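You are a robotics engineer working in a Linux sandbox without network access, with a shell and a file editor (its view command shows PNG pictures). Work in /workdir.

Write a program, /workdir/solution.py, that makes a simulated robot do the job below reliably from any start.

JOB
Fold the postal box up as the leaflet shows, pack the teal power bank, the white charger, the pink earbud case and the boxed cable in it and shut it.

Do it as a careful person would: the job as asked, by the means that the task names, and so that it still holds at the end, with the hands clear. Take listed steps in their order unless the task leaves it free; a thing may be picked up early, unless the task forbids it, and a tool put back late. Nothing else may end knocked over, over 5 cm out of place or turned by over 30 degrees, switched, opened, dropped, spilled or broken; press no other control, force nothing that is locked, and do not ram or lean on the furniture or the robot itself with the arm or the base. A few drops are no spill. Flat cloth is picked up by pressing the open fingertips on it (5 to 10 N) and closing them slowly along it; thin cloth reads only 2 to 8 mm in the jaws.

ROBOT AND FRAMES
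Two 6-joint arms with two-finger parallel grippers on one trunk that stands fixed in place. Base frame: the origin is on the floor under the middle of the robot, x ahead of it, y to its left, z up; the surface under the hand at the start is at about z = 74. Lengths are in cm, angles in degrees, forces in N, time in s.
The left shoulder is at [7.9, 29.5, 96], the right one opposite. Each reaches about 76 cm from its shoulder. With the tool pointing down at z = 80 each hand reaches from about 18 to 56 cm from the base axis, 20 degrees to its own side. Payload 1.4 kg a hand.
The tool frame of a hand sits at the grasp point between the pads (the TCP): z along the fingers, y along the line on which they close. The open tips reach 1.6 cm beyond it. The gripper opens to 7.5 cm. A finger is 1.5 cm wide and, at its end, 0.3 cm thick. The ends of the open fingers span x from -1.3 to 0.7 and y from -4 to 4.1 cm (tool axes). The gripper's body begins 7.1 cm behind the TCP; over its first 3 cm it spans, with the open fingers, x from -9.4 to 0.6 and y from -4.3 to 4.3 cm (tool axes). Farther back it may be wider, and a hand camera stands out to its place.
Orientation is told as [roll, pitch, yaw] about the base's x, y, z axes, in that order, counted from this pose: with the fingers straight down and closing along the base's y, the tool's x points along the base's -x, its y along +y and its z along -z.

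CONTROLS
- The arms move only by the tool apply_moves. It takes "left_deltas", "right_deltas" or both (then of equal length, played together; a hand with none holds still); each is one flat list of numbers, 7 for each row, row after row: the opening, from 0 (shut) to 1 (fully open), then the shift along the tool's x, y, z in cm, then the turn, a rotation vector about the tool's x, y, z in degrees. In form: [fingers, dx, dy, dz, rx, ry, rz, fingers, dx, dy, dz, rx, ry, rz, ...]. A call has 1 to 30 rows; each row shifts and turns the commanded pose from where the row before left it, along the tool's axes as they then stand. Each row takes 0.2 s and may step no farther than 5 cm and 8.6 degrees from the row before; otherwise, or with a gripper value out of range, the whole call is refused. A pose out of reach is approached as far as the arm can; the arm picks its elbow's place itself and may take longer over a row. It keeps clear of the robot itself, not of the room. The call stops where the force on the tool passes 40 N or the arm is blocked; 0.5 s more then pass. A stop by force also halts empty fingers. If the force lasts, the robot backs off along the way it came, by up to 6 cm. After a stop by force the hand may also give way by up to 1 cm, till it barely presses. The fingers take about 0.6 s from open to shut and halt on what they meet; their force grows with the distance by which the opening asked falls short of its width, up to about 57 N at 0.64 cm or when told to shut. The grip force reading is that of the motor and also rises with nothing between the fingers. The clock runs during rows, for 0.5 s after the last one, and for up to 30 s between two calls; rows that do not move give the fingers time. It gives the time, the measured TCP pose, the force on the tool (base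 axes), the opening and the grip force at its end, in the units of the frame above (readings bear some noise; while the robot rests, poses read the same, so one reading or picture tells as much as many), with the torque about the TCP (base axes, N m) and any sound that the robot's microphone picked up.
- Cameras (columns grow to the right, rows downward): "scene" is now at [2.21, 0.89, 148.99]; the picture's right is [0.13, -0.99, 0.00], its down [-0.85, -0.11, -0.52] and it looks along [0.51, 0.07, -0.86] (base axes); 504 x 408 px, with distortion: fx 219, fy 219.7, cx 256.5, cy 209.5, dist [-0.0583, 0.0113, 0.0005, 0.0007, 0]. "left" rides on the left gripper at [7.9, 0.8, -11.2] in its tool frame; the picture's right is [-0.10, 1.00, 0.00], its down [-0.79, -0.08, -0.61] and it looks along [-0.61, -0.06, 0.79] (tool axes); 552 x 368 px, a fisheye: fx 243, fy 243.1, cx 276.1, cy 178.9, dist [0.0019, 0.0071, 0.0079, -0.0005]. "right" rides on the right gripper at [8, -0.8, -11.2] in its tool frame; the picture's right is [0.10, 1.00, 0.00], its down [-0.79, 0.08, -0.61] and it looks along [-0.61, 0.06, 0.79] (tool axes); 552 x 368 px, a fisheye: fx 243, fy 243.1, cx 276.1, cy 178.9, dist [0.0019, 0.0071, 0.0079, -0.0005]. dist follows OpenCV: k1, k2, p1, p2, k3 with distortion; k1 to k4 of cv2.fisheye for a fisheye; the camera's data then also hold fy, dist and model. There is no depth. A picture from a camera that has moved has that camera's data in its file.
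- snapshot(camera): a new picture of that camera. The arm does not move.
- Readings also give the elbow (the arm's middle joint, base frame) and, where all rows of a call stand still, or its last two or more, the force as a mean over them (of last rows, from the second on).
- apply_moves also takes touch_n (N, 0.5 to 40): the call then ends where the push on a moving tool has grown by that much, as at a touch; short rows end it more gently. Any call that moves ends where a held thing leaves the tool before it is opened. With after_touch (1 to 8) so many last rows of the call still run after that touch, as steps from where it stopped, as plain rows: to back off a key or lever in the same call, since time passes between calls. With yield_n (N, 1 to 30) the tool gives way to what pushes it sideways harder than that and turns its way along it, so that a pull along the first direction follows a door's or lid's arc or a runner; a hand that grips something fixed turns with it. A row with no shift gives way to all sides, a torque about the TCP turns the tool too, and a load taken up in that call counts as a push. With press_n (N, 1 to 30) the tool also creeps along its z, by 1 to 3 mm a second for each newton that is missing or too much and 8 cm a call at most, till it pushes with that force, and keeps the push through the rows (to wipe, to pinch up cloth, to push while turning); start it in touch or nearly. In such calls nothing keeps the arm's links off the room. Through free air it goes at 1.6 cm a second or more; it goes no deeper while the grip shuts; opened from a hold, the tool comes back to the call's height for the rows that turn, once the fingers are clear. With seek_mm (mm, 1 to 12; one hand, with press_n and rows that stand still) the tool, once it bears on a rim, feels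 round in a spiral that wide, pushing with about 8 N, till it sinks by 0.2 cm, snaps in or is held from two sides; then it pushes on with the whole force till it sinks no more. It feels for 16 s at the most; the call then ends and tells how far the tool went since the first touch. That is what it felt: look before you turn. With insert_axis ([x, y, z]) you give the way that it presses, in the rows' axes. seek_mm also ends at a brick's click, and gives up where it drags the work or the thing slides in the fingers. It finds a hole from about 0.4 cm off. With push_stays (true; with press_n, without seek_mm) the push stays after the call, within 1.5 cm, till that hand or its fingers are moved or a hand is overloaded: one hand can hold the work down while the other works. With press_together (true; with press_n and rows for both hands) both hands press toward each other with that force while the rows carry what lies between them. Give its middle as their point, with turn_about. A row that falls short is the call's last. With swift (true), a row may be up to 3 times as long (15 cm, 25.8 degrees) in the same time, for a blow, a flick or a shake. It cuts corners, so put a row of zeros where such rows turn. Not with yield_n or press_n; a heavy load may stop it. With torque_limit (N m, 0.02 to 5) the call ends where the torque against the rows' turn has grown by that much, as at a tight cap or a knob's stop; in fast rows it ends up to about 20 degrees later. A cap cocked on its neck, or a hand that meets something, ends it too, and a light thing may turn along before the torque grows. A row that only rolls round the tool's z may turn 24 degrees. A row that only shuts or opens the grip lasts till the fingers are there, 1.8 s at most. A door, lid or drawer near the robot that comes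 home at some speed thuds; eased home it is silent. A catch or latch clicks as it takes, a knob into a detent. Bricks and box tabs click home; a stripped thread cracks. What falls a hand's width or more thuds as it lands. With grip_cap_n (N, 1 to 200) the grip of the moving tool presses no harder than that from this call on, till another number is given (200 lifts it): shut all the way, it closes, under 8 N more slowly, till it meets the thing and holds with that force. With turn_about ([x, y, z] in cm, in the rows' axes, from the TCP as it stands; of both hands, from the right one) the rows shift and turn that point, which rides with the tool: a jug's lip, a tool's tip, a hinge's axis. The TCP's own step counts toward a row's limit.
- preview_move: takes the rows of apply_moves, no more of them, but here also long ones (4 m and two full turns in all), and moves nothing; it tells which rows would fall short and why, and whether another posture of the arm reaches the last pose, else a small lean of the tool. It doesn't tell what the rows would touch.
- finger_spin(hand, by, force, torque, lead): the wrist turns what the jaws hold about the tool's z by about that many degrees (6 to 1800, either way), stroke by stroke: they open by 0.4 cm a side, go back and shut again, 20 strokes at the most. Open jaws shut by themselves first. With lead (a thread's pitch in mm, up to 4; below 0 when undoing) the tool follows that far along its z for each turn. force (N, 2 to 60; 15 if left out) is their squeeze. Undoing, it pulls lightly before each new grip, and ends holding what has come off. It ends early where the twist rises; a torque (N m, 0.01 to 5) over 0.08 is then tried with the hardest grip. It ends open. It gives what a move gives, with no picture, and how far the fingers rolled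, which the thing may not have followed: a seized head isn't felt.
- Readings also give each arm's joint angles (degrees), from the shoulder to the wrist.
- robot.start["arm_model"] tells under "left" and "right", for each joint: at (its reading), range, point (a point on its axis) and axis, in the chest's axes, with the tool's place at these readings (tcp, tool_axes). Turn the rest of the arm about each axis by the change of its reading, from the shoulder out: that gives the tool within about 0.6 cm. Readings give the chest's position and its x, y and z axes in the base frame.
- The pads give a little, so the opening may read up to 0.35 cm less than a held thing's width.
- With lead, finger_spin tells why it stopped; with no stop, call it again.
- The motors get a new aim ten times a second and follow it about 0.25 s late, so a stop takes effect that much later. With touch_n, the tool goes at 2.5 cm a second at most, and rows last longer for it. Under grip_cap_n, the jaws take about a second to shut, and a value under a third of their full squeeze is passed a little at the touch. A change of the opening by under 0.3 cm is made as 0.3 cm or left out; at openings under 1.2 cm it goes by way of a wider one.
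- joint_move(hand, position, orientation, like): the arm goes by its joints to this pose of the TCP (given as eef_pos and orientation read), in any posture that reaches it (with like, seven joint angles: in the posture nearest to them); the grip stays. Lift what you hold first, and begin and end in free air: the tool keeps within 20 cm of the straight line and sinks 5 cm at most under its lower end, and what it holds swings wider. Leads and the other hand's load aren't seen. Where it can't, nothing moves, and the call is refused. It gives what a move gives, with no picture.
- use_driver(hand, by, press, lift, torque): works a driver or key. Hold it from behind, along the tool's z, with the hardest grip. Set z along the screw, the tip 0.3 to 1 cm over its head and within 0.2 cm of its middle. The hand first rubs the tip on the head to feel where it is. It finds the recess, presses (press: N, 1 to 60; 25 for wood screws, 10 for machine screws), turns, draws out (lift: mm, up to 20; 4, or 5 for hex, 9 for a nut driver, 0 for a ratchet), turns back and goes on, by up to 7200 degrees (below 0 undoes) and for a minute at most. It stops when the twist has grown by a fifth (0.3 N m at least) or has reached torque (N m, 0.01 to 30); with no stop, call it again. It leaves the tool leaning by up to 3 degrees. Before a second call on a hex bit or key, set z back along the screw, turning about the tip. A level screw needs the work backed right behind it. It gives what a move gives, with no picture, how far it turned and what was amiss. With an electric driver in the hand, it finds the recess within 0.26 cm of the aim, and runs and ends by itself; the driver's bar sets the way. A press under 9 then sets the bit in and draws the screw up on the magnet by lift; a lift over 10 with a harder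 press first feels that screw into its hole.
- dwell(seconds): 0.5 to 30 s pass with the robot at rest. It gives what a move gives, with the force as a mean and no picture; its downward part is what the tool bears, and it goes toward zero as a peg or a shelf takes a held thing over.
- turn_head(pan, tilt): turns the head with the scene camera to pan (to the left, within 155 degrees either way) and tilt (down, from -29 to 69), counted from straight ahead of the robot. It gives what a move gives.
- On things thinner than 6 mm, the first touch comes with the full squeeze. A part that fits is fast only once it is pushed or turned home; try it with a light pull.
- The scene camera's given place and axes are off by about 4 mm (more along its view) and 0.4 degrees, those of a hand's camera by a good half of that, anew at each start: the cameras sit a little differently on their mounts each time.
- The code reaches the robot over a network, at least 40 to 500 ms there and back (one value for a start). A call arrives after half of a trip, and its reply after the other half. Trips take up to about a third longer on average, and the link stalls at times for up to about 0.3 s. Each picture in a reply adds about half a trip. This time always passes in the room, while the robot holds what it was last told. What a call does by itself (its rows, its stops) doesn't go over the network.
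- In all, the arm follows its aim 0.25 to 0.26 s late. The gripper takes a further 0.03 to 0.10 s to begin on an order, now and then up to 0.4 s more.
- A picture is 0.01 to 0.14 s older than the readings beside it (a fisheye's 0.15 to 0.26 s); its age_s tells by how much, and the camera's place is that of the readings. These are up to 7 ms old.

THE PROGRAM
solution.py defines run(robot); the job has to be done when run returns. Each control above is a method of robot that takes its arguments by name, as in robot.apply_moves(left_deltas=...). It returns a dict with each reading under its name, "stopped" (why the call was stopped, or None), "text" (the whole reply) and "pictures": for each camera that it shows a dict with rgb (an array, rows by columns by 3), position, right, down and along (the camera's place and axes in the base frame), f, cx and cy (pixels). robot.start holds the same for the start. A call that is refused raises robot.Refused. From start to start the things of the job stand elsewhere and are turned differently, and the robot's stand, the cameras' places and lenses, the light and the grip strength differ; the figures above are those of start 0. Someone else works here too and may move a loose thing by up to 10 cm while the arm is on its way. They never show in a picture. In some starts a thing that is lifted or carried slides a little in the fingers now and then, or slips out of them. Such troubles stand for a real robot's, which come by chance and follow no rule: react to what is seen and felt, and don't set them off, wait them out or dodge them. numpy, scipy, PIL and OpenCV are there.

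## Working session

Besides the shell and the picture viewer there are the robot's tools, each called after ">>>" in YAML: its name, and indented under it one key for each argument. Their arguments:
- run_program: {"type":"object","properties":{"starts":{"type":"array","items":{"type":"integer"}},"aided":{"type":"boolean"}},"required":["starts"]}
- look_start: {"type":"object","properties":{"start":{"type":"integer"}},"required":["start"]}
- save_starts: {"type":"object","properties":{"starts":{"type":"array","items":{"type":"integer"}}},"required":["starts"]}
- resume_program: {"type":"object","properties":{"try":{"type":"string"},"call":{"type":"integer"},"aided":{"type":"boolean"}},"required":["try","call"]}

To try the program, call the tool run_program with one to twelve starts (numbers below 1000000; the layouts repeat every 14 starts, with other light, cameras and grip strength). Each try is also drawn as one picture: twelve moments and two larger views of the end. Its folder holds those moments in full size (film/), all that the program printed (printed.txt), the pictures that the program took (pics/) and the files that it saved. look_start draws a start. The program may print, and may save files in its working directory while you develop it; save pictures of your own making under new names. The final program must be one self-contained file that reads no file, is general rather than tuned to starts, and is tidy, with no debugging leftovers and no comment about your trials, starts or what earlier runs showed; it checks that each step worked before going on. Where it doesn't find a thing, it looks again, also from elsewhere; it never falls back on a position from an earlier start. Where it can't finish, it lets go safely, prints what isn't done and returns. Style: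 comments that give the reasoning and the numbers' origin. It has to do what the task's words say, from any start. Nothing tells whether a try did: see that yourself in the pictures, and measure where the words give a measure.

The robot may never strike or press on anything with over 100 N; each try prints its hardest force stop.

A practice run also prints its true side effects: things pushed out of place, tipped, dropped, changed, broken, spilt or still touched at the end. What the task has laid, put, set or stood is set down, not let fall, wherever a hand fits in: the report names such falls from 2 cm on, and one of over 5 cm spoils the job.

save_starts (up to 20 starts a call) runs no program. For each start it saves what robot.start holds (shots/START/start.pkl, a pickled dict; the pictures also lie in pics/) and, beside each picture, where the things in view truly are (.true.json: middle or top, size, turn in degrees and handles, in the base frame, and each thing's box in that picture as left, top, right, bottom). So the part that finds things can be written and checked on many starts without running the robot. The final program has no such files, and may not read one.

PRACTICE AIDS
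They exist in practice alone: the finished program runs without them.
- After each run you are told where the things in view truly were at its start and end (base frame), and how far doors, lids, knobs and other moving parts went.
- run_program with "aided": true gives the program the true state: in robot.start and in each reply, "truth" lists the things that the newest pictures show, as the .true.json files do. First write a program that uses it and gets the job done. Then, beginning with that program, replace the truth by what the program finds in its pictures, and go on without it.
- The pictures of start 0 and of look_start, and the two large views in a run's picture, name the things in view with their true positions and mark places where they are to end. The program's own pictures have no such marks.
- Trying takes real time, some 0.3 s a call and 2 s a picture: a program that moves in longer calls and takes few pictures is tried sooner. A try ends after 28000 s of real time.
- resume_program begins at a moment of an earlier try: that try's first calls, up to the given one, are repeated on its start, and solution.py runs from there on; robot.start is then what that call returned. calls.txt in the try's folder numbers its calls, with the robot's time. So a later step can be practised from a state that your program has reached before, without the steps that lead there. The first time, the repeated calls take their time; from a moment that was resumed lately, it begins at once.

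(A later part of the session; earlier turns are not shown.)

```bash
cd /workdir; for s in 62 63 64; do echo "#### $s"; awk '/== (lid|wing|near wing|far wing|pack|shut|back)/{f=1} f' runs/114_start$s/detail.txt | cut -c1-200 | tail -75; done
```

```text
#### 62
  v105 l c909 0.91 at 39.4,-6.4,0 err[-0.5 -0.1 -0.9] [2.2 4.5 1.1] [ 0.   1.8 -1. ]
   item teal  [0.85] [43.  -9.7 74.3] 0 [43.2, -9.5, 75.3] 180 
   item white [0.65] [34.7 -9.7 74.3] 84 [35.2, -8.8, 75.3] 84 
   item pink  [0.76] [35.8 -2.3 74.3] 0 [36.3, -2.4, 75.3] 180 
   item boxed [nan] [ 51.  -25.9  74. ] 14 [74.4, 16.5, 75.6] 97 
   item boxed [0.0] NO [74.4, 16.5, 75.6] 97 
   item boxed [0.0] NO [74.4, 16.5, 75.6] 97 
   item boxed [0.0] NO [74.4, 16.5, 75.6] 97 
== stock call 918
  v110 l c921 0.83 at 40.6,-6.9,8 err[-0.6 -0.1 -1.7] [2.6 4.4 0.3] [-0.   1.8 -1. ]
   item teal  [0.84] [44.7 -9.7 74.3] 7 [44.9, -9.5, 75.3] 189 
   item white [0.54] [ 36.5 -10.9  74.3] 91 [36.9, -10.0, 75.3] 93 
   item pink  [0.76] [36.6 -3.4 74.3] 9 [37.0, -3.5, 75.3] 189 
   item boxed [-0.65] NO [74.4, 16.5, 75.6] 97 
   item boxed [0.55] [79.9 14.2 74.7] 94 [74.4, 16.5, 75.6] 97 
   item boxed [0.85] [75.6 17.6 74.7] 99 [74.4, 16.5, 75.6] 97 
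   item boxed [0.88] [75.2 17.9 74.7] 99 [74.4, 16.5, 75.6] 97 
  v115 l c939 0.83 at 40.8,-6.0,9 err[-0.4  0.8 -0.7] [-0.4  5.5  0.6] [ 0.   1.8 -0.8]
== stock call 946
  v116 l c949 0.89 at 39.4,-6.0,1 err[-0.5  0.3 -1.7] [3.4 4.6 0.7] [ 0.   1.8 -1. ]
   item teal  [0.85] [43.  -9.3 74.3] 0 [43.3, -9.4, 75.3] 182 
   item white [0.62] [34.8 -9.5 74.3] -93 [35.3, -8.9, 75.3] 86 
   item pink  [0.79] [35.9 -2.1 74.3] 0 [36.2, -2.4, 75.3] 183 
   item boxed [0.0] NO [59.5, 14.4, 75.6] 99 
   item boxed [0.89] [60.3 15.  74.7] 99 [59.5, 14.4, 75.6] 99 
   item boxed [0.85] [59.3 14.3 74.7] -82 [59.5, 14.4, 75.6] 99 
== stock call 958
  v120 l c961 0.90 at 39.5,-6.0,2 err[-0.4  0.3 -1.4] [3.3 4.7 1. ] [ 0.   1.8 -1. ]
   item teal  [0.85] [43.1 -9.3 74.3] 181 [43.3, -9.4, 75.3] 182 
   item white [0.62] [34.8 -9.5 74.3] -94 [35.3, -8.9, 75.3] 86 
   item pink  [0.78] [35.9 -2.  74.3] 179 [36.2, -2.4, 75.3] 183 
   item boxed [-0.5] NO [50.2, 13.2, 75.6] 99 
   item boxed [0.93] [50.9 13.8 74.7] 98 [50.2, 13.2, 75.6] 99 
   item boxed [0.89] [50.5 14.  74.7] 98 [50.2, 13.2, 75.6] 99 
  v124 l c975 0.82 at 39.5,-5.9,2 err[-0.4  0.4 -0.8] [2.6 5.  0.9] [ 0.   1.8 -1.1]
== stock call 980
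  v125 l c983 0.90 at 39.5,-5.8,2 err[-0.5  0.4 -1.3] [3.6 4.4 1.2] [ 0.   1.8 -1.1]
   item teal  [0.86] [43.1 -9.1 74.3] 1 [43.3, -9.3, 75.3] 182 
   item white [0.62] [34.9 -9.4 74.3] -93 [35.3, -8.9, 75.3] 86 
   item pink  [0.8] [35.9 -1.9 74.3] 0 [36.2, -2.4, 75.3] 182 
   item boxed [0.89] [43.6 -2.2 74.3] 0 [43.6, -2.5, 75.2] 182 
== shut call 983
  v127 r c987 0.83 at 40.0,-6.1,3 err[ 0.   0.1 -0.4] [1.2 3.5 0.2] [ 0.  -0.1  0. ] back wall 5/4
== back call 987
  v128 l c991 0.88 at 39.9,-5.1,3 err[-0.1  1.1 -0.3] [-0.2  5.6  1. ] [ 0.   1.8 -0.5]
  v129 r c999 0.82 at 41.6,-11.8,1 t-0 err[ 0.1 -0.3  0. ] [1.7 3.3 0.4] [-0.  -0.1 -0. ] back wall 6/5
under 6,5,53 | 92,75 | 89?,89? [ 1. -2. -1.] [0. 0. 8.] [41.6, -11.4] 1 10
up 71,44,30 | 92,75 | 89?,89? [ 0. -6.  4.] [-0.  0.  4.] [41.6, -11.5] 1 
  v130 r c1014 0.87 at 41.7,-11.8,1 t-0 err[ 0.  -0.2  0. ] [1.6 3.  0.5] [-0.1 -0.1 -0. ] back wall 32/27 lid 13/19
  v131 r c1021 0.83 at 39.6,-6.1,1 err[0.1 0.1 0.2] [1.3 3.9 0.1] [ 0.  -0.1 -0. ] inner wall 103/98 back wall 28/27
  v132 l c1024 0.84 at 39.6,-6.1,1 err[0.1 0.1 0.2] [0.3 5.4 1.3] [ 0.4  1.1 -0.2] inner wall 103/98
over 91,42,49 | 92,74 | 95,95 [-1. -7.  7.] [-1.  3.  1.] [39.6, -5.3] 1 
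  v133 l c1038 0.74 at 39.6,-6.1,1 err[ 0.3 -3.9  1.2] [-1.5  4.7  2.6] [ 0.1 -2.6 -1.4] inner wall 103/98 lid 42/42 tuck 51/49 near back ear 89/95 far back ear 88/95
low 47 23 91,42,49 | 92?,74 | 95,95 [-1. -2. 14.] [ 1. -1. -0.] [39.3, -2.2] 0 
SETBACK the lid does not come down 1041
  v134 s c1049 0.88 at 39.4,-1.9,0 err[-0.   0.2  0.1]
  v135 r c1052 0.82 at 39.0,-1.1,0 err[-0.4  1.   0. ] [-2.   3.6  1.1] [ 0.1 -0.3 -0.2]
== shut call 1052
  v136 l c1056 0.88 at 39.2,-0.4,-1 err[-0.2  1.7 -0.6] [-2.   4.8  1.1] [ 0.   1.8 -0.1] inner wall 104/98
  v137 r c1067 0.85 at 39.9,-5.7,1 err[-0.1  0.2  0.1] [1.2 5.  0.2] [ 0.  -0.1  0.1] back wall 45/44
  v138 l c1070 0.85 at 39.9,-5.7,1 err[-0.1  0.2  0.1] [0.6 5.2 1.5] [ 0.   1.1 -0.2] inner wall 104/98
over 91,36,51? | 92,74 | 112,110 [  1. -16.   4.] [-1. 14.  4.] [40.3, -3.5] 1 5
  v139 l c1083 0.76 at 39.9,-5.7,1 err[-0.  -4.5  3.1] [-2.3  4.7  4.3] [-0.5 -3.2 -1.3] inner wall 104/98 lid 45/42 tuck 49/51
low 46 20 91,42,51 | 92?,74 | 91,91 [-2. -2. 10.] [ 1. -1. -0.] [39.9, -1.2] -2 
SETBACK the lid does not come down 1086
  v140 s c1094 0.89 at 39.8,-1.0,-2 err[0.  0.2 0.6] tuck 46/52 near back ear 84/90
  v141 r c1097 0.81 at 39.5,-0.3,-3 err[-0.3  0.9  0.5] [-2.3  3.4  1.1] [ 0.1 -0.3 -0.2] tuck 46/52
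== shut call 1097
  v142 l c1101 0.89 at 39.6,0.4,-3 err[-0.2  1.6 -0.1] [-2.   4.9  1.1] [0.  1.8 0.2] inner wall 105/98 tuck 47/52 near back ear 84/90
  v143 r c1112 0.86 at 39.7,-5.5,0 err[-0.2  0.3  0.5] [1.2 4.9 0.3] [ 0.  -0.1  0.1] back wall 43/44
  v144 l c1115 0.83 at 39.7,-5.5,0 err[-0.2  0.3  0.5] [0.8 5.3 1.6] [ 0.1  1.2 -0.1] inner wall 105/98
over 91,41,52 | 92,74 | 111,111 [-2. -7.  1.] [0. 9. 1.] [40.0, -3.7] 0 
  v145 l c1128 0.73 at 39.7,-5.5,0 err[ 0.  -4.7  3.5] [-2.4  5.1  4.1] [-0.4 -3.4 -1.3] inner wall 105/98 lid 38/41 tuck 55/52 near back ear 85/92 near wing 73/92 far back ear 86/92
low 49 16 91,41,52 | 92?,74? | 92,92 [-2. -1.  3.] [1. 0. 2.] [39.7, -0.8] -3 
SETBACK the lid does not come down 1131
#### 63
   item pink  [0.75] [47.2 21.1 74.7] 104 [47.8, 21.4, 75.7] 99 
   item boxed [0.81] [55.2 22.4 74.7] 102 [55.7, 22.7, 75.6] 99 
   item teal  [0.91] [32.  18.7 74.7] -80 [32.6, 18.9, 75.7] 99 
  v59 l c584 0.79 at 39.0,-6.3,-1 err[-0.2 -0.3  0.4] [-1.3 -0.5  1.1] [-0.7 -0.3  0. ]
   touch
== stock call 590
  v60 l c595 0.93 at 38.8,-6.5,-0 err[-0.4 -0.5  0.5] [-1.4 -0.7  1.1] [-0.6 -0.3 -0.1]
   item teal  [0.86] [42.3 -9.8 74.3] -1 [42.4, -9.4, 75.3] 179 
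   item white [0.0] NO [40.5, 20.3, 75.7] 99 
   item pink  [0.0] NO [47.8, 21.4, 75.7] 99 
   item boxed [0.0] NO [55.7, 22.7, 75.6] 99 
   item white [0.77] [40.2 19.  74.7] 99 [40.5, 20.3, 75.7] 99 
   item pink  [0.76] [47.2 21.1 74.7] 106 [47.8, 21.4, 75.7] 99 
   item boxed [0.78] [55.2 22.5 74.7] 102 [55.7, 22.7, 75.6] 99 
   item white [0.78] [40.1 19.2 74.7] 100 [40.5, 20.3, 75.7] 99 
   STOP shift<pick<pack stopped in row 2 (left hand): the held thing left the tool; the commanded pose is now the measured one
== stock call 606
  v64 l c611 0.91 at 38.8,-6.4,-0 err[-0.4 -0.4  0.7] [-1.7 -0.7  1. ] [-0.7 -0.3 -0. ]
   item teal  [0.87] [42.4 -9.7 74.3] 179 [42.4, -9.4, 75.3] 179 
   item white [0.0] NO [40.2, 20.8, 75.7] 98 
   item pink  [0.0] NO [47.8, 21.4, 75.7] 99 
   item boxed [0.0] NO [55.7, 22.7, 75.6] 99 
   item white [0.79] [39.8 19.4 74.7] 98 [40.2, 20.8, 75.7] 98 
   item pink  [0.76] [47.4 20.9 74.7] 105 [47.8, 21.4, 75.7] 99 
   item boxed [0.81] [55.3 22.2 74.7] 101 [55.7, 22.7, 75.6] 99 
   item white [0.82] [39.7 19.5 74.7] 98 [40.2, 20.8, 75.7] 98 
  v68 l c624 0.79 at 38.6,-6.1,-1 err[-0.6 -0.1  0.5] [-1.2  0.1  1.1] [-0.6 -0.3 -0. ]
== stock call 631
  v69 l c634 0.91 at 38.9,-6.3,-0 err[-0.3 -0.2  0.8] [-1.7 -0.7  1. ] [-0.7 -0.3 -0. ]
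   item teal  [0.86] [42.5 -9.6 74.3] 0 [42.4, -9.4, 75.3] 179 
   item white [0.74] [33.9 -8.7 74.3] -88 [34.0, -7.5, 75.3] 89 
   item pink  [0.0] NO [47.8, 21.4, 75.7] 99 
   item boxed [0.0] NO [55.7, 22.7, 75.6] 99 
   item pink  [0.77] [47.3 21.  74.7] -76 [47.8, 21.4, 75.7] 99 
   item boxed [0.81] [55.3 22.3 74.7] -79 [55.7, 22.7, 75.6] 99 
   item pink  [0.79] [47.3 21.2 74.7] -81 [47.8, 21.4, 75.7] 99 
  v73 l c647 0.89 at 39.0,-6.3,-0 err[-0.2 -0.2  0.7] [-1.5 -0.9  1.1] [-0.7 -0.3  0.1]
   touch
== stock call 653
  v74 l c658 0.92 at 38.7,-6.5,-0 err[-0.5 -0.4  0.6] [-1.6 -0.8  1.1] [-0.6 -0.3 -0. ]
   item teal  [0.85] [42.3 -9.8 74.3] -1 [42.4, -9.4, 75.3] 179 
   item white [0.77] [33.7 -8.9 74.3] 92 [34.0, -7.5, 75.3] 89 
   item pink  [0.82] [35.4 -2.  74.3] 2 [35.6, -1.8, 75.9] 179 17
   item boxed [0.0] NO [55.7, 22.7, 75.6] 99 
   item boxed [0.82] [55.3 22.3 74.7] 102 [55.7, 22.7, 75.6] 99 
   item boxed [0.9] [55.2 22.4 74.7] 100 [55.7, 22.7, 75.6] 99 
  v78 l c671 0.83 at 38.9,-6.2,-0 err[-0.3 -0.1  0.7] [-1.  -0.9  1. ] [-0.7 -0.3  0.2]
   touch
== stock call 676
  v79 l c681 0.91 at 38.9,-6.3,-0 err[-0.3 -0.2  0.7] [-1.5 -0.9  1.1] [-0.6 -0.3 -0.1]
   item teal  [0.87] [42.4 -9.6 74.3] 0 [42.4, -9.4, 75.3] 179 
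   item white [0.77] [33.9 -8.7 74.3] -89 [34.0, -7.5, 75.3] 89 
   item pink  [0.82] [35.6 -1.8 74.3] 5 [35.6, -1.8, 75.9] 179 17
   item boxed [0.93] [42.9 -2.9 74.3] -2 [43.0, -2.8, 75.2] 179 
== shut call 681
  v81 r c685 0.83 at 39.2,-6.4,-1 err[-0.  -0.3  0.4] [ 1.6 -3.6 -0.6] [0.  0.1 0.1] back wall 35/32
  v82 l c688 0.78 at 39.2,-6.4,-1 err[-0.  -0.3  0.4] [-0.8 -1.6  0.8] [-0.3 -0.4  0. ]
over 90,39,51? | 90,90 | 90,90 [-2. -2.  2.] [-1.  1.  1.] [39.3, -5.4] -2 
  v83 l c702 0.74 at 39.2,-6.4,-1 err[-0.1 -1.1  1.4] [-1.5 -1.2  1.3] [-0.6 -1.2 -0.1] lid 70/68 tuck 38/50
low 20 17 90,68,50 | 89,90? | 90,90? [1. 1. 2.] [ 0. -1. -1.] [39.3, -5.3] -2 
edge 10.5 7.9 90,66,57 | 89,90? | 90,90? [-2. -1.  1.] [-1.  3.  1.] [39.3, -5.3] -2 
bent 23 85,72,94 | 89,90? | 89,90? [1. 0. 0.] [-1.  3.  0.] [39.3, -5.4] -2 
push 4 20 88,69,95 | 89,90? | 89,90? [-1. -4.  6.] [-0.  3. -2.] [39.3, -5.4] -2 
push 7 19 90,67,95 | 89,90? | 90,90? [ 1. -5. 10.] [ 0.  4. -2.] [39.3, -5.4] -2 
push 9 17 90,70,95 | 89,90? | 90,90? [ 1. -5. 10.] [-1.  3. -3.] [39.2, -5.4] -2 
push 11 13 90,76,94 | 89,90? | 90,90? [-1. -3.  7.] [-0.  3.  0.] [39.2, -5.4] -2 
push 13 12 91,75,95 | 89,90? | 90,90? [  1. -11.  18.] [-1.  4.  1.] [39.2, -5.3] -2 
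push 15 12 91,75,95 | 89,90? | 90,90? [  2. -11.  20.] [-1.  3.  0.] [39.2, -5.3] -2 
push 16 12 91,75,95 | 89,90? | 91,90? [  2. -11.  21.] [-0.  4.  0.] [39.2, -5.3] -2 
out 12 90,75,94 | 89,90? | 90,90? [-1. -5.  9.] [ 1. -1.  0.] [39.2, -4.6] -2 
  v84 l c751 0.80 at 39.2,-6.4,-1 err[-0.  -1.8  1.4] [-0.2 -1.   1.3] [-0.4 -1.8  0.2] tuck 51/88
check 86,80,88 | 89,90? | 89,90? [ 0. -0.  0.] [ 1.  0. -2.] [39.2, -4.6] -2 
pressed 91,75,94 | 89,90? | 91,90? [  2. -10.  28.] [ 1.  1. -0.] [39.1, -3.8] -2 
  v85 l c764 0.71 at 39.2,-6.4,-1 err[ 0.1 -2.6  1.4] [ 0.1 -0.6  1.2] [-0.3 -2.7  0.3] lid 90/80
check 86,80,88 | 89,90? | 89,90? [0. 0. 0.] [ 0.  1. -1.] [39.1, -3.8] -2 
#### 64
== back call 498
  v44 r c501 0.83 at 41.9,-12.8,-0 t0 err[ 0.2 -0.  -0.1] [-2.6  0.   3.5] [-0.   0.1  0.2] back wall -0/-0
under -2,-1,0 | 1,0 | 88?,89? [ 1. -1. -1.] [ 0.  0. -1.] [41.7, -12.0] -1 11
up 92,22,2 | 1,0 | 88?,89? [-0. -2. -1.] [-1.  3.  1.] [41.8, -12.7] -1 2
  v45 r c516 0.78 at 41.8,-12.5,-0 t-0 err[-0.   0.1  0.8] [-2.2  0.7  3.5] [-0.   0.1  0.2] back wall 38/39
== far wing call 516
far wing 0 to 176 (1, 18) 7
  v46 r c521 0.71 at 39.7,-9.1,-46 t14 err[-0.2 -0.6  0.5] [-2.6  1.6  3.1] [-0.   0.1  0.2]
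  closed 0.2
  v47 r c531 0.76 at 39.1,-8.8,-45 t15 err[-0.8  0.2 -0.3] [-1.9  0.6  2.3] [0.1 0.1 0.1] lid 2/7 tuck 0/-5 far wing 90/89
== near wing call 531
near wing 0 to 176 (1, 18) 7
  v48 r c536 0.79 at 40.6,-9.1,-44 t15 err[-0.3 -0.  -0.2] [-1.2 -3.5  2. ] [ 0.2 -0.   0.2] lid 2/7 tuck 0/-5
  closed 0.2
  v49 r c547 0.78 at 40.8,-8.7,-45 t16 err[-0.1 -0.  -0.7] [-3.2 -0.8  2.2] [ 0.1 -0.   0.2] tuck 0/-5 near wing 93/88
== tuck call 547
   STOP carry<present<fold_in stopped in row 11 (left hand): force 46 N 
tuck 0 to 100 (1, 70) 4
  v50 r c552 0.38 at 38.5,-14.7,-6 t29 err[-6.6 -0.3 22.7] [-9.   1.6  2.7] [0.1 0.1 0.1] lid 0/7 tuck -0/-5
  v51 r c555 0.40 at 39.1,-11.4,-12 t1 err[-6.   3.1 16.8] [-2.2  1.2  3.4] [  0.1   0.1 -10.1] back wall 45/28 tuck -0/-5
SETBACK the box does not look as it should 555
  v52 s c567 0.94 at 44.8,-14.3,-32 err[-0.1  0.3 -0.4] tuck 0/-5 near back ear 83/88
  v53 r c570 0.87 at 44.8,-14.4,-32 err[-0.1  0.2 -0.5] [-2.  -0.7  3.2] [0.1 0.  0.5]
== far wing call 570
== near wing call 570
== tuck call 570
  v54 l c574 0.87 at 40.6,-13.6,-32 err[-4.3  1.   0.4] [ -8.5 -15.4   2.1] [-1.2 -0.3  6.6] tuck 0/-5
   STOP take_front<present<fold_in stopped in row 4 (left hand): force 47 N 
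   STOP take_front<present<fold_in stopped in row 3 (left hand): force 58 N 
SETBACK the left hand has missed the front wall 577
  v55 s c587 0.94 at 43.8,-17.4,-28 err[-0.   0.3  0.3] tuck 0/-5 near back ear 81/88
  v56 r c590 0.84 at 43.8,-17.5,-28 err[-0.   0.2  0.3] [-2.3 -0.4  3. ] [0.1 0.  0.5] near back ear 82/88
== far wing call 590
== near wing call 590
== tuck call 590
  v57 l c594 0.87 at 41.6,-17.1,-27 err[-2.2  0.6  0.9] [-5.8 -7.5  2.1] [-1.2 -0.3  2.2] tuck 0/-5
SETBACK the left hand has missed the front wall 597
```

```bash
cd /workdir; cat src/t_run.py src/p_pack.py; cat src/k_job.py
```

```text
    # ------------------------------------------------------------ the whole job

    def fold_sides(self):
        for name in ('near side', 'far side'):
            if self.blank.bent[name] < 72:
                self.crease(name)

    def fold_back_ears(self):
        """An ear under 83 degrees would jam the rising back wall."""
        self.fold_in('far back ear', 84, 100, (ASIDE, 41, -13, -2), gap=1.15)
        self.fold_in('near back ear', 84, 100, (MIDDLE, 41, -12, 0), gap=1.15)

    def fold_back(self):
        for _ in range(3):
            self.raise_back()
            if self.slope() > 25:
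                return
        raise Trouble('the back wall does not stay up')

    def fold_lid_flaps(self):
        """The wings are creased nearly square, to slide in beside the walls. The tuck flap is
        creased only halfway, because its spring is all that keeps the lid shut."""
        for name, place in (('far wing', (39, -5, -46, 14)), ('near wing', (43.5, -5, -44, 17))):
            self.fold_in(name, 77, 176, (MIDDLE, *place), steady=TAUT)
            if self.blank.bent[name] < 86:
                self.present(MIDDLE, *place)
                self.twist(name, 180, TAUT)
                brief(f"{self.blank.bent[name]:.0f}/{tell(name)}")  #D
        self.fold_in('tuck', 38, 100, (MIDDLE, 39, -8, 0))

    def set_down(self):
        """Leave the box where the left hand reaches all of its floor."""
        away = np.subtract(self.spot(39, -6, 0), (self.blank.x, self.blank.y))
        if self.held or abs(away).max() > 2.2 or abs(self.blank.yaw) > 6:
            self.present(self.taken or SHALLOW, 39, -6, 0)
            self.release_front()

    def let_go(self):
        """Set down what the hands hold, and take them away."""
        if self.arms.opening['right'] < 3:
            self.arms.shift('right', 0, 3.5, still=3)
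        self.arms.shift('right', 4 * Z, step=1.5)
        self.park('right')
        self.release_front()
        self.arms.shift('left', 3 * Z, step=1.5, grip_cap_n=200)
        self.park('left')


def run(robot):
    """Work through the leaflet. After a setback the hands let go, the box is found afresh and
    the step is taken up again from what is then seen."""
    job = Job(robot)
    steps = [(job.fold_sides, 'the sides are not folded up'), (job.fold_front_ears, 'the front ears are not turned in'),
             (job.fold_front, 'the front wall is not locked'), (job.fold_back_ears, 'the back ears are not turned in'),
             (job.fold_back, 'the back wall is not raised'), (job.fold_lid_flaps, "the lid's flaps are not folded"),
             (job.pack, 'the things are not all packed'), (job.shut, 'the lid is not shut')]
    job, steps = devsteps(robot, job, steps)  #D
    for _ in range(6):
        try:
            if not DEV.pop('skip survey', 0):  #D
                job.survey()  #U
            while steps:
                steps[0][0]()
                steps.pop(0)
            job.park('left', 'right')
            finale(job)  #D
            print('The box is folded, packed and shut.')
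            return
        except (Trouble, robot.Refused) as trouble:
            print('Setback:', trouble)
            setback(job, trouble)  #D
            job.let_go()
    print('Not done:', '; '.join(undone for _, undone in steps))

    # ------------------------------------------------------------ packing

    def support(self, point):
        """The height of what a thing at this place lies on."""
        if abs(self.blank.local(point)[:2]).max() < 9:
            return TABLE + CARD
        return TABLE + TRAY * (cv2.pointPolygonTest(np.float32(self.tray), np.float32(point[:2]), True) > -1)

    def find(self, view, name, near):
        """A thing's place and heading, or None. One that has slipped from the fingers may stand
        on its side; the narrow ones fit under the lid that way too. In clear view a thing fits
        by 0.6 or more; less will do from afar, or just where it was expected."""
        length, width, height, _ = shape = ITEMS[name][0]
        quality, *place = find_item(view, name, shape, near, self.support, self.edge)
        ITEMLOG[:] = [round(float(quality), 2)]  #D
        if 0 < quality < 0.5 and width < 4.5:
            better, *other = find_item(view, name, (length, height, width, 0.), near, self.support, self.edge)
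            ITEMLOG.append(round(float(better), 2))  #D
            if better > quality + 0.1:
                quality, place, shape = better, other, (length, height, width, 0.)
        if quality < 0.3 or quality < 0.47 and view.tool and np.linalg.norm(place[0][:2] - near[0]) > 2.5:
            return None
        self.shapes[name] = shape
        return place

    def over(self, foot, heading, rise, pitch=20):
        """The left hand with its jaws across a heading and its fingertips `rise` cm above where
        they grip a thing. The wedge-shaped fingers fit between the walls best when pitched."""
        R = about(Z, heading - 180) @ about(-Y, pitch) @ DOWN
        return foot + (0.55 + rise) * Z - TIP * R[:, 2], R

    def handy(self, foot, heading):
        """How much room the arm has for gripping at a place, and the better of the two headings."""
        return max((min(self.arms.room('left', *self.over(foot, way, rise)) for rise in (0, HOVER)), way) for way in (heading, heading + 180))

    def packed(self, name, foot, heading):
        """Whether a thing lies in the box, clear of where the wings and the tuck flap come down."""
        length, width, _, cut = self.shapes[name]
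        corners = np.array([(a * (length - cut), b * (width - cut), 0) for a in (-0.5, 0.5) for b in (-0.5, 0.5)])
        u, v, _ = self.blank.local(foot + corners @ about(Z, heading).T).T
        return abs(u).max() < 8.5 and -8.4 < v.min() and v.max() < 7.3

    def take_stock(self):
        """Where the things are that aren't packed yet. Looks into the box, then over the tray and,
        while something is missing, from elsewhere."""
        def note(view, near):
            for name in ITEMS:
                places[name] = places.get(name) or self.find(view, name, near)
                itemnote(self, name, places[name], view)  #D

        places, middle = {}, self.blank.world([0, 0, 0])
        pose = self.over(self.blank.world([-4, 0, 0]), self.blank.yaw + 180, 0, 10)
        self.arms.travel('left', *self.arms.raised('left', *pose, 15), SPAN, 12)
        note(self.look('left'), [middle[:2]])
        centre, sides, angle = cv2.minAreaRect(np.float32(self.tray))
        tray, across = np.array([*centre, TABLE]), angle + 90 * (sides[0] > sides[1])
        everywhere = np.vstack([self.tray[::5], np.linspace(tray, middle, 5)[:, :2]])
        for spot in (tray, (tray + middle) / 2, tray + 10 * Y, None):
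            if all(places.values()):
                break
            if spot is None:
                self.park('left')
            else:
                spot = spot + 4 * unit((SHOULDER['left'] - spot) * [1, 1, 0])
                pose = self.over(spot, self.handy(spot, across)[1], 0)
                self.arms.travel('left', *self.arms.raised('left', *pose, 14), SPAN, 12)
            note(self.arms.view('scene' if spot is None else 'left'), everywhere)
        return {name: place for name, place in places.items() if place is None or not self.packed(name, *place)}

    def home_in(self, name, place, pose_for):
        """Bring the left hand over a thing, and look till it lies where it is expected: it may
        have been moved meanwhile. Gives its place, or None if it has gone."""
        higher = 0
        for _ in range(5):
            pose = pose_for(*place)
            if pose is None or higher > 5:
                break
            self.arms.travel('left', pose[0] + higher * Z, *pose[1:], HOVER)
            view = self.arms.view('left')
            found = self.find(view, name, [place[0][:2]])
            itemnote(self, name, found, view)  #D
            if found is None:
                higher += 2.5       # from there the hand hides and shades less
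            elif np.linalg.norm(found[0] - place[0]) < 1.2:
                return found
            place = found or place
        return None

    def draw_nearer(self, name, place):
        """Hook a leaning finger over a thing's far top edge and slide it toward the shoulder."""
        def room(p, R):
            # the gripper's body rides low, so it has to pass the box as the thing comes nearer
            way = [p + 3 * Z, p, p + 8 * unit((SHOULDER['left'] - p) * [1, 1, 0])]
            apart = distance.cdist(self.blank.rims()[0], np.vstack([balls('left', q, R) for q in way])) - np.tile(BALLS[:, 4], 3)
            return min(8, *(self.arms.ease('left', q, R) for q in way)) + 2 * min(apart.min() - 1, 0)

        def hooked(foot, heading):
            length, width, height, _ = self.shapes[name]
            out, depth = max(((about(Z, heading + a)[:, 0], width if a % 180 else length) for a in range(0, 360, 90)),
                             key=lambda way: way[0] @ (foot - SHOULDER['left']))
            hook = foot + (height - 0.6) * Z + (depth / 2 + 1.2) * out
            poses = [(hook - TIP * R[:, 2], R) for lean in (50, 57, 64) for side in (1, -1) for R in [straddle(out, side, lean)]]
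            return max(poses, key=lambda pose: room(*pose)) + (out,)

        place = self.home_in(name, place, lambda *place: (hooked(*place)[0] + 3 * Z, hooked(*place)[1], 0))
        if place is None:
            return
        p, R, out = hooked(*place)
        # a grip from above reaches about 52 cm from the shoulder
        far = np.clip(np.linalg.norm((place[0] - SHOULDER['left'])[:2]) - 46, 3, 16)
        lag = self.arms.settle('left', p + 2 * Z, R, 0)
        path = [(*pushing('left', p - d * out + lag, R, p - d * out + TIP * R[:, 2], -9 * Z), 0) for d in np.linspace(0, far, 5)]
        self.arms.move({'left': [(p + lag, R, 0)] + path}, step=0.8)
        self.arms.move({'left': [(p - (far - 1) * out + 5 * Z, R, 0)]}, step=2)
        brief('hook')  #D

    def has(self, name):
        return abs(self.arms.get('left', 'gripper_width') - self.shapes[name][1] + 0.15) < 0.6

    def pick(self, name, place):
        """Grip a thing across its width and lift it. Gives whether the hand has it."""
        def above(foot, heading):
            room, heading = self.handy(foot, heading)
            return (*self.over(foot, heading, HOVER), SPAN) if room > 3 else None

        place = self.home_in(name, place, above)
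        if place is None:
            return False
        foot, heading = place[0], self.handy(*place)[1]
        opening = min(SPAN, self.shapes[name][1] + (1.4 if self.support(foot) == TABLE + CARD else 2.2))
        lag = self.arms.settle('left', *self.over(foot, heading, 3), opening)
        p, R = self.over(foot, heading, 0)
        self.arms.move({'left': [(p + lag, R, opening)]}, step=0.8, touch_n=14)
        if self.arms.true('left')[0][2] < p[2] + 0.9:
            self.arms.shift('left', 0, 0, still=6, grip_cap_n=SQUEEZE)
        if not self.has(name):
            self.open_and_rise(opening)
            return False
        self.arms.shift('left', 3 * Z, step=1.5, holding=True)
        return self.has(name)

    def open_and_rise(self, opening):
        self.arms.shift('left', 0, opening, still=3)
        self.arms.shift('left', HOVER * Z, step=1.5)
        self.arms.shift('left', 0, SPAN, grip_cap_n=200)

    def stow(self, name):
        """Set the thing in the left hand down at its place in the box."""
        u, v, facing = ITEMS[name][1]
        heading = self.handy(self.blank.world([u, v, CARD]), facing + self.blank.yaw)[1]
        self.arms.travel('left', *self.over(self.blank.world([u, v, CARD]), heading, HOVER + 1), 0, HOVER + 3.5, holding=True)
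        if self.has(name):
            self.look('left')
            # if it has slid in the fingers and meets a wall, try nearer to the middle
            for share in (1, 0.7, 0.4):
                slot = self.blank.world([share * u, share * v, CARD])
                lag = self.arms.settle('left', *self.over(slot, heading, HOVER), 0, holding=True)
                p, R = self.over(slot, heading, -0.1)
                self.arms.move({'left': [(p + lag, R, 0)]}, step=0.8, touch_n=12, holding=True)
                if self.arms.true('left')[0][2] < p[2] + 2.6 or not self.has(name):
                    break
        self.open_and_rise(self.shapes[name][1] + 0.8)

    def pack(self):
        """Near things go first, which clears the way for sliding the far ones within reach."""
        self.park('right')
        for _ in range(16):
            self.set_down()
            stage(self, 'stock')  #D
            places = self.take_stock()
            if not places:
                return
            found = [name for name in places if places[name]]
            if not found:
                raise Trouble(f'the {next(iter(places))} is not to be seen')
            name = min(found, key=lambda name: np.linalg.norm(places[name][0] - SHOULDER['left']))
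            brief(name[:4])  #D
            if self.handy(*places[name])[0] < 5:
                self.draw_nearer(name, places[name])
            elif self.pick(name, places[name]):
                self.stow(name)
                brief('in')  #D
            else:
                self.arms.shift('left', 0, SPAN, grip_cap_n=200)
        raise Trouble('the things do not get into the box')

# ---------------------------------------------------------------- the job

class Job:
    def __init__(self, robot):
        self.arms, self.blank, self.edge, self.tray = Arms(robot), None, None, None
        # while the left hand has the box: how it took it, its pose in the box's frame, and where it has put the box
        self.taken, self.grip, self.held = None, None, None
        self.states = [{}]      # those in which the creases may be found if the step in hand is broken off
        self.shapes = {}        # of the things, as they were last seen to lie
        self.robot = robot  #D

    # ------------------------------------------------------------ looking

    def survey(self):
        """With the hands out of the way, find the blank, the table's edge and the tray. The scene
        camera, good to 0.4 degrees and 0.6 cm, then tells the right hand how far off it reads."""
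        self.park('left', 'right')
        guess = self.blank or Blank(43, -13, 0)     # the middle of the arms' reach; the search covers the table
        for pan in (None, -15, 8):
            if pan is not None:
                self.arms.robot.turn_head(pan=pan, tilt=58)
            view = self.arms.view('scene')
            fit = best_fit(view, guess, {**self.doubts(8), 'place': 6, 'yaw': 12, 'skew': 0, 'slip': 0}, self.states)
            seen('scene', fit.view, fit, fit.guess, {})  #D
            if fit.share > 0.5:
                break
        else:
            raise Trouble('the box is not to be seen')
        self.blank, self.tray = fit.blank, tray_outline(view)
        self.edge = self.edge or table_edge(view, self.blank)
        self.hover('far side', inward=8)
        self.look('right', {'place': 0.6, 'yaw': 0.5, 'skew': 1.5 if self.arms.lessons['right'] else 4})

    def doubts(self, creases=2):
        """How far the blank may have changed unseen since the last look."""
        bent = self.blank.bent if self.blank else {}
        doubt = {name: creases for name in bent if bent[name] > 12}
        if 'back wall' in doubt:
            doubt.update({'back wall': creases + 3, 'lid': creases + 1})    # these sag and swing
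        return {**doubt, 'place': 0.8, 'yaw': 2, 'tilt': 2} if self.held else doubt

    def look(self, hand, doubt=None, states=({},)):
        """Place the blank afresh, as a hand's own camera sees it; if need be, from higher up."""
        self.arms.recall(hand)
        at, doubt = self.held or self.blank, {**self.doubts(), **(doubt or {})}
        for higher in (0, 3):
            if higher:
                self.arms.shift(hand, higher * Z, step=1.5)
            fit = best_fit(self.arms.view(hand), Blank(at.x, at.y, at.yaw, self.blank.bent, at.tilt), doubt, states)
            seen(hand, fit.view, fit, fit.guess, doubt)  #D
            if fit.share > 0.5:
                break
        else:
            raise Trouble('the box does not look as it should')
        self.blank = fit.blank
        self.arms.learn(hand, fit.view)
        return fit.view

    def align(self, doubt=None, states=({},)):
        """Correct the left hand's pose by the blank as the right hand has placed it."""
        self.look('left', {'place': 0, 'yaw': 0, 'slip': 1, 'skew': 2 if self.arms.lessons['left'] else 4, **(doubt or {})}, states)

    def hover(self, name, inward, ahead=0.):
        """Bring the right hand over the card inside of a side wall."""
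        out, (crease, side) = np.array([*PANELS[name][2], 0.]), SIDES[name]
        R = self.blank.axes() @ straddle(out, side, 0)
        spot = self.blank.world(np.array([*crease, 2]) - out * inward + ahead * Y)
        self.arms.travel('right', *self.arms.raised('right', spot, R, self.clearance()), SPAN, self.clearance())

    def inspect(self, name, doubt=3):
        """Measure a side wall's angle. The edge of a low wall moves along the line of sight, so
        that gets a second look, from where its front ear's tip shows between the fingers."""
        self.hover(name, 6)
        self.look('right', {name: doubt})
        if doubt > 7 and self.blank.bent[name] < 58:
            self.hover(name, -2.5, 4)
            self.look('right', {name: 11})

    def clearance(self):
        """The height over the table at which fingertips pass over all of the card."""
        return max(7., self.blank.rims()[0][:, 2].max() - TABLE + 2) if self.blank else 7.

    def park(self, *hands):
        """Put hands aside, where they hide nothing and the lid can't meet them."""
        for hand in hands:
            self.arms.travel(hand, np.array([24., 1.4 * SHOULDER[hand][1], 96.]), DOWN, SPAN, self.clearance())

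    def spot(self, x, y, yaw):
        """The place nearest to a wanted one where the box's floor is on the table and the
        card keeps 2 cm from the tray."""
        blank = Blank(max(x, self.edge + 7), y, yaw, self.blank.bent)
        while distance.cdist(blank.rims()[0][:, :2], self.tray).min() < 2:
            blank = Blank(blank.x, blank.y - 0.5, yaw, blank.bent)
        return blank.x, blank.y

    # ------------------------------------------------------------ the side walls

    def stroke(self, name):
        """Bend a side wall further, with the right hand."""
        out, (crease, side), length, peak = np.array([*PANELS[name][2], 0.]), SIDES[name], WALL, SIDE_PEAK
        angle = start = max(self.blank.bent[name], 0.)
        height, reach = length * sin(start), corner(length, start, 0, 0)[0]
        # close to the crease the span from the inner finger to the edge hardly changes
        inset = 1.0 if height < 0.7 else min(7.0 - reach, length + 0.9)
        opening = min(SPAN, inset + reach + 0.6 + start / 60)
        roll = -np.degrees(CARD / opening) if start < 50 else 2.
        foot = Foothold(self.arms, 'right', self.blank, [*crease, 0] - out * inset, out, side, opening, roll)
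        foot.borne, back = 0.5 if start < 50 else 1., []
        NOTE[:] = [f'{name} from {start:.1f} d{inset:.1f}']; DEV['flap'] = name  #D
        try:
            foot.land(17, height + 1.5)
            if start < 25:
                foot.level()
            if start < 50:
                angle, inset = lift_flap(foot, length, start, inset)
            if angle - foot.roll > 44 and foot.roll < 20:
                angle, back = fold_over(foot, length, angle, inset, peak)
        except Trouble:
            pass        # the next look tells what came of it
        foot.leave(back, length + 1)
        self.blank.bent[name] = max(start, springs_back_to(angle))
        log(*NOTE, f'peak {angle:.0f}')  #D

    def drag(self, x, y):
        """Slide the blank: the fingertips hold on card better than card does on the table."""
        hand, by = 'right', np.array([x - self.blank.x, y - self.blank.y, 0])
        foot = Foothold(self.arms, hand, self.blank, (-2, -4), X, -1, 3.)
        foot.borne = 0.5
        NOTE[:] = ['drag']; DEV['flap'] = 'floor'  #D
        foot.land(10, 7)
        foot.blank = self.blank = Blank(x, y, self.blank.yaw, self.blank.bent)
        p, R, opening = foot.pose(-foot.depth, 10)
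        self.arms.move({hand: [(p + unit(by), R, opening)]}, step=1.5)
        # the soft arm trails by some 2 cm
        self.arms.shift(hand, 1.3 * (foot.pose()[0] - self.arms.true(hand)[0]) * [1, 1, 0], step=1.)
        self.arms.move({hand: [(p, R, opening)]})
        foot.rise(7)
        log(*NOTE, by.round(1))  #D

    def take_side(self, lean=0., v=-2.):
        """Pinch the raised near side at `v` with the right hand, which leans toward the lid by
        `lean`. Gives the hand's pose as a function of the blank's place and the wall's angle."""
        rest, (crease, side), out = self.blank.bent['near side'], SIDES['near side'], np.array([-1., 0., 0.])

        def grip(blank, rise=0., opening=0., angle=rest):
            # where the hand can't lean as far as the wall, the jaws bend it upright
            R = blank.axes() @ straddle(out, side, max(angle - 90, -20), -lean)
            return blank.world([crease[0], v, rise] + 3.6 * (out * cos(angle) + Z * sin(angle))), R, opening

        self.arms.travel('right', *grip(self.blank, 3.5, 3.5), clear=6.5)
        self.arms.move({'right': [grip(self.blank, 0, 3.5)]}, step=1.5)
        self.arms.move({'right': [grip(self.blank)]}, still=3)
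        return grip

    def release_side(self, grip):
        self.arms.move({'right': [grip(self.blank, 0, 3.5)]}, still=2)
        self.arms.move({'right': [grip(self.blank, 4.5, 3.5)]}, step=2.5)

    def place(self, x, y, yaw):
        """Move and turn the blank by its near side wall."""
        grip, start = self.take_side(), self.blank
        self.blank = Blank(x, y, yaw, start.bent)
        self.arms.move({'right': [grip(start, 0.3), grip(self.blank, 0.3), grip(self.blank)]}, step=1.5, angle=3)
        self.release_side(grip)

    def crease(self, name):
        """Bend a side wall stroke by stroke. It stays at 82 degrees at best."""
        stage(self, name)  #D
        self.inspect(name)
        x = 39      # within easy reach
        if name == 'near side':
            # the outer finger has to come down either on the table or well clear of it
            flush = self.edge + self.blank.x - self.blank.world([-14, -4, 0])[0]
            x = max(x, flush + 2.4) if flush < 38.5 else flush - 2.8
        for _ in range(18):
            before, place = self.blank.bent[name], self.spot(x, -15, self.blank.yaw)
            if before >= 79:
                return
            if np.hypot(place[0] - self.blank.x, (place[1] - self.blank.y) / 2) > (1.5 if before < 25 and x != 39 else 2.5):
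                self.drag(*place)
                self.inspect(name)
            self.stroke(name)
            self.inspect(name, 22)
            brief(f'{self.blank.bent[name]:.0f}/{tell(name)}')  #D
            if min(before, self.blank.bent[name]) > 70:
                return
        raise Trouble(f'the {name} does not stay bent')

    # ------------------------------------------------------------ small flaps

    def on_flap(self, name, angle, wide, lean, opening=0., back=0., across=0., above=0., others=None, pull=0.):
        """The right hand with its jaws on the faces of a flap that is bent by `angle`. It may be
        drawn `back`, moved `across` toward the crease, or held `above` the flap's inner face."""
        point, along = (np.array([*part, 0.]) for part in PINCHES[name][:2])
        out, blank = np.array([*PANELS[name][2], 0.]), self.blank
        F, t = Blank(blank.x, blank.y, blank.yaw, {**blank.bent, **(others or {}), name: angle}, blank.tilt).frames()[name]
        z, x = cos(lean) * along - sin(lean) * out, -wide * (cos(lean) * out + sin(lean) * along)
        return F @ (point + (CARD / 2 + above) * Z - across * out - (TIP + back) * z - pull * Y) + t, F @ np.c_[x, np.cross(z, x), z], opening

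    def twist(self, name, most, steady=None):
        """Pinch a flap and turn it about its crease by `most` degrees, or as far as the wrist goes.
        `steady` names angles to which other creases are taken meanwhile."""
        def turned(angle, way, opening=0., back=0.):
            share = np.clip((angle - start) / 40, 0, 1)
            others = {n: share * a + (1 - share) * self.blank.bent[n] for n, a in (steady or {}).items()}
            # the lid would buckle at its two hinges if it weren't kept taut
            return self.on_flap(name, angle, *way, opening, back, others=others, pull=0.8 * share * ('wing' in name))

        def range_of(way):
            angles = np.linspace(start, most, 14)
            room = np.minimum.accumulate([self.arms.room('right', *turned(start, way, back=4))]
                                         + [self.arms.room('right', *turned(a, way)) for a in angles])[1:]
            # the more the fingers lean, the later the inner one is caught between a wing and the lid
            return max(zip(angles + np.minimum(room, 12) / 3 + way[1] / 6 * ('wing' in name) - 1000 * (room < 5), angles)) + (way,)

        start = self.blank.bent[name]
        score, peak, way = max(map(range_of, PINCHES[name][3]))
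        log(name, f'{start:.0f} to {peak:.0f}', way, round(score - peak))  #D
        if DEV.get('dry'): return round(peak), way, round(3 * (score - peak))  #D
        if score < start + 20:
            raise Trouble(f'the {name} is out of reach')
        self.arms.travel('right', *turned(start, way, SPAN, 4), self.clearance())
        self.look('right', {name: 3})
        start, wide = self.blank.bent[name], 4.5 if name.endswith(' ear') else 5.5
        lag = self.arms.settle('right', *turned(start, way, wide, 3))
        p, R, _ = turned(start, way)
        self.arms.move({'right': [(p + lag, R, wide)]}, step=1.5)
        self.arms.move({'right': [(p + lag, R, 0)]}, still=3)
        log('  closed', self.arms.get('right', 'gripper_width'))  #D
        self.arms.move({'right': [(p + lag, R, 0) for a in np.arange(peak, start, -8)[::-1] for p, R, _ in [turned(a, way)]]}, still=3)
        if DEV.get('peaks'): peek(self); log('  peak', tell(name, PANELS[name][0], 'back wall'), self.arms.get('right', 'ft_force').round(), self.arms.get('right', 'gripper_width'))  #D
        rest = self.blank.bent[name] = max(start, springs_back_to(peak))
        back = [turned(a, way) for a in np.arange(peak, rest + 20, -8)] + [self.on_flap(name, rest, *way)]
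        self.arms.move({'right': [(p + lag, R, 0) for p, R, _ in back]})
        self.arms.shift('right', 0, 4, still=2)
        away = self.arms.raised('right', *self.on_flap(name, rest, *way, back=4)[:2], 0)
        self.arms.move({'right': [(*away, 4), (*away, SPAN)]}, step=2.5)
        if 'wing' in name:
            # from where the hand is, the wing lines up with the box's side and can't be made out
            self.arms.shift('right', self.blank.axes() @ X * -6 * PANELS[name][2][0], step=2.5)
        self.look('right', {name: 20, **{other: 6 for other in steady or {}}})

    def hem(self, name, gap):
        """Fold a standing flap back on its neighbour. One finger slides along behind that panel
        while the other pushes the flap over; then the jaws close on both, down to `gap`."""
        point, _, length, grips = PINCHES[name]
        radius = (np.array(point) - PANELS[name][1]) @ PANELS[name][2]

        def at(way, beyond, opening, back=0.):
            return self.on_flap(name, 0, *way, opening, back, radius - beyond, opening / 2 - 0.7 * min(1, opening / 2))

        wide = 0.55 * length + 0.7
        steps = [(0.6 * length + 1, wide, 4), (0.6 * length + 1, wide), (-0.3 * length, wide), (-0.6 * length, 0.75 * wide),
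                 (-0.6 * length, gap), (-0.6 * length, SPAN), (-0.6 * length, SPAN, 5)]
        room, way = max((5 * min(9, *(self.arms.room('right', *at(way, *step)) for step in steps)) + 3 * way[0] - abs(way[1]) / 10, way) for way in grips)
        log('hem', name, way, round(room))  #D
        if DEV.get('dry'): return way, round(min(self.arms.room('right', *at(way, *step)) for step in steps))  #D
        self.arms.travel('right', *at(way, *steps[0])[:2], SPAN, self.clearance())
        self.look('right', {name: 4})
        lag = self.arms.settle('right', *at(way, *steps[0]))
        for step in steps[1:]:
            p, R, opening = at(way, *step)
            self.arms.move({'right': [(p + lag, R, opening)]}, step=1.2, still=2 * (step[1] in (gap, SPAN)))
            if DEV.get('peaks'): peek(self); log('  ', np.round(step, 1), tell(name, PANELS[name][0], 'back wall'), self.arms.get('right', 'ft_force').round(), self.arms.get('right', 'gripper_width'))  #D
        self.blank.bent[name] = 88.
        self.look('right', {name: 15})
```

```bash
cd /workdir; grep -nE "wing|== " runs/114_start62/detail.txt | cut -c1-200 | sed -n 1,60p; ls runs/114_start62 | head -5; ls runs/114_start62/film; grep -E "wing [0-9]+ to|wing [0-9]+/" runs/114_start*/printed.txt | head; for s in 54 55 56 57 58 59 60 61 62 63 64 65; do echo -n "$s: "; grep -E "^over|^low" runs/114_start$s/detail.txt | head -2 | cut -c1-60| tr '\n' ' '; echo; done
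```

```text
3:== near side call 7
24:== far side call 191
55:== bring call 488
59:== front ears call 507
64:== bring call 538
67:== front call 548
72:== far back ear call 595
81:== near back ear call 633
90:== back call 669
95:== far wing call 687
96:far wing 0 to 176 (1, 18) 7
99:  v58 r c703 0.81 at 39.0,-4.7,-45 t14 err[-0.8  0.2 -1.1] [-1.2  6.  -0.6] [ 0.1 -0.2 -0.2] far wing 90/90
100:== near wing call 703
101:near wing 0 to 176 (1, 18) 7
104:  v60 r c719 0.83 at 44.0,-5.7,-45 t18 err[ 0.4 -0.8  0.3] [-5.5  2.   1.3] [-0.  -0.  -0.2] back wall 36/29 lid 3/9 near wing 84/86
105:near wing 84 to 180 (1, 26) 7
108:  v62 r c733 0.83 at 44.7,-6.5,-45 t18 err[ 0.9 -1.6  1. ] [-6.4  0.6  1.9] [-0.  -0.  -0.2] back wall 36/29 lid 3/9 near wing 91/92
109:== tuck call 733
114:== stock call 752
126:== stock call 771
139:== stock call 798
151:== stock call 817
165:== stock call 848
175:== stock call 864
185:== stock call 889
194:== stock call 906
203:== stock call 918
213:== stock call 946
221:== stock call 958
230:== stock call 980
236:== shut call 983
238:== back call 987
252:== shut call 1052
262:== shut call 1097
267:  v145 l c1128 0.73 at 39.7,-5.5,0 err[ 0.  -4.7  3.5] [-2.4  5.1  4.1] [-0.4 -3.4 -1.3] inner wall 105/98 lid 38/41 tuck 55/52 near back ear 85/92 near wing 73/92 far back ear 86/92
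calls.txt
detail.txt
film
film.png
i066.pkl
00_0s.png
01_65s.png
02_136s.png
03_328s.png
04_555s.png
05_764s.png
06_1011s.png
07_1326s.png
08_1633s.png
09_1787s.png
10_1898s.png
11_1912s.png
54: 
55: over 90,41,51 | 88,87 | 90,90 [-2. -2.  2.] [-0.  0. -0.] [3 low 21 17 90,69,51 | 88,88? | 90,90? [1. 1. 1.] [-0.  0. -1. 
56: over 91,48,51 | 90,89 | 91,91 [-1. -2.  2.] [-0.  0. -1.] [3 low 14 17 90,76,51 | 90,89? | 91?,90? [ 2. -0.  1.] [-0. -0. 
57: over 90,40,51 | 90,89 | 90,90 [-1. -2.  2.] [-1.  1. -0.] [3 low 18 18 90,71,51 | 90,89? | 90,90? [1. 0. 1.] [1. 0. 0.] [ 
58: over 90,49,49 | 90,86 | 90,90 [-1. -2.  2.] [-0. -0.  0.] [3 low 17 19 90,71,48 | 90,87? | 90,90? [ 1. -0.  3.] [1. 0. 0. 
59: over 90,50,50 | 88,87 | 90,90 [-0. -2.  2.] [-1.  0.  1.] [3 low 17 18 90,73,50 | 88,87? | 90,90? [ 1. -0.  2.] [ 1. -0.  
60: over 90,47,51 | 88,88 | 90,90 [-1. -3.  2.] [-1.  0.  0.] [3 low 19 17 90,70,51 | 88,88? | 90,90? [-0. -2.  2.] [ 0. -1.  
61: over 90,47,48 | 89,86 | 90,90 [-1. -3.  2.] [-1.  1.  0.] [3 low 18 19 90,72,48 | 89,87? | 90,90? [1. 1. 0.] [-0. -1. -0. 
62: over 91,42,49 | 92,74 | 95,95 [-1. -7.  7.] [-1.  3.  1.] [3 low 47 23 91,42,49 | 92?,74 | 95,95 [-1. -2. 14.] [ 1. -1. - 
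63: over 90,39,51? | 90,90 | 90,90 [-2. -2.  2.] [-1.  1.  1.] [ low 20 17 90,68,50 | 89,90? | 90,90? [1. 1. 2.] [ 0. -1. -1. 
64: 
65: over 91,49,51 | 88,86 | 90,90 [-0. -3.  1.] [ 0.  0. -0.] [3 low 18 18 90,71,51 | 88,87? | 90?,90? [1. 0. 3.] [-0. -0.  0 
```

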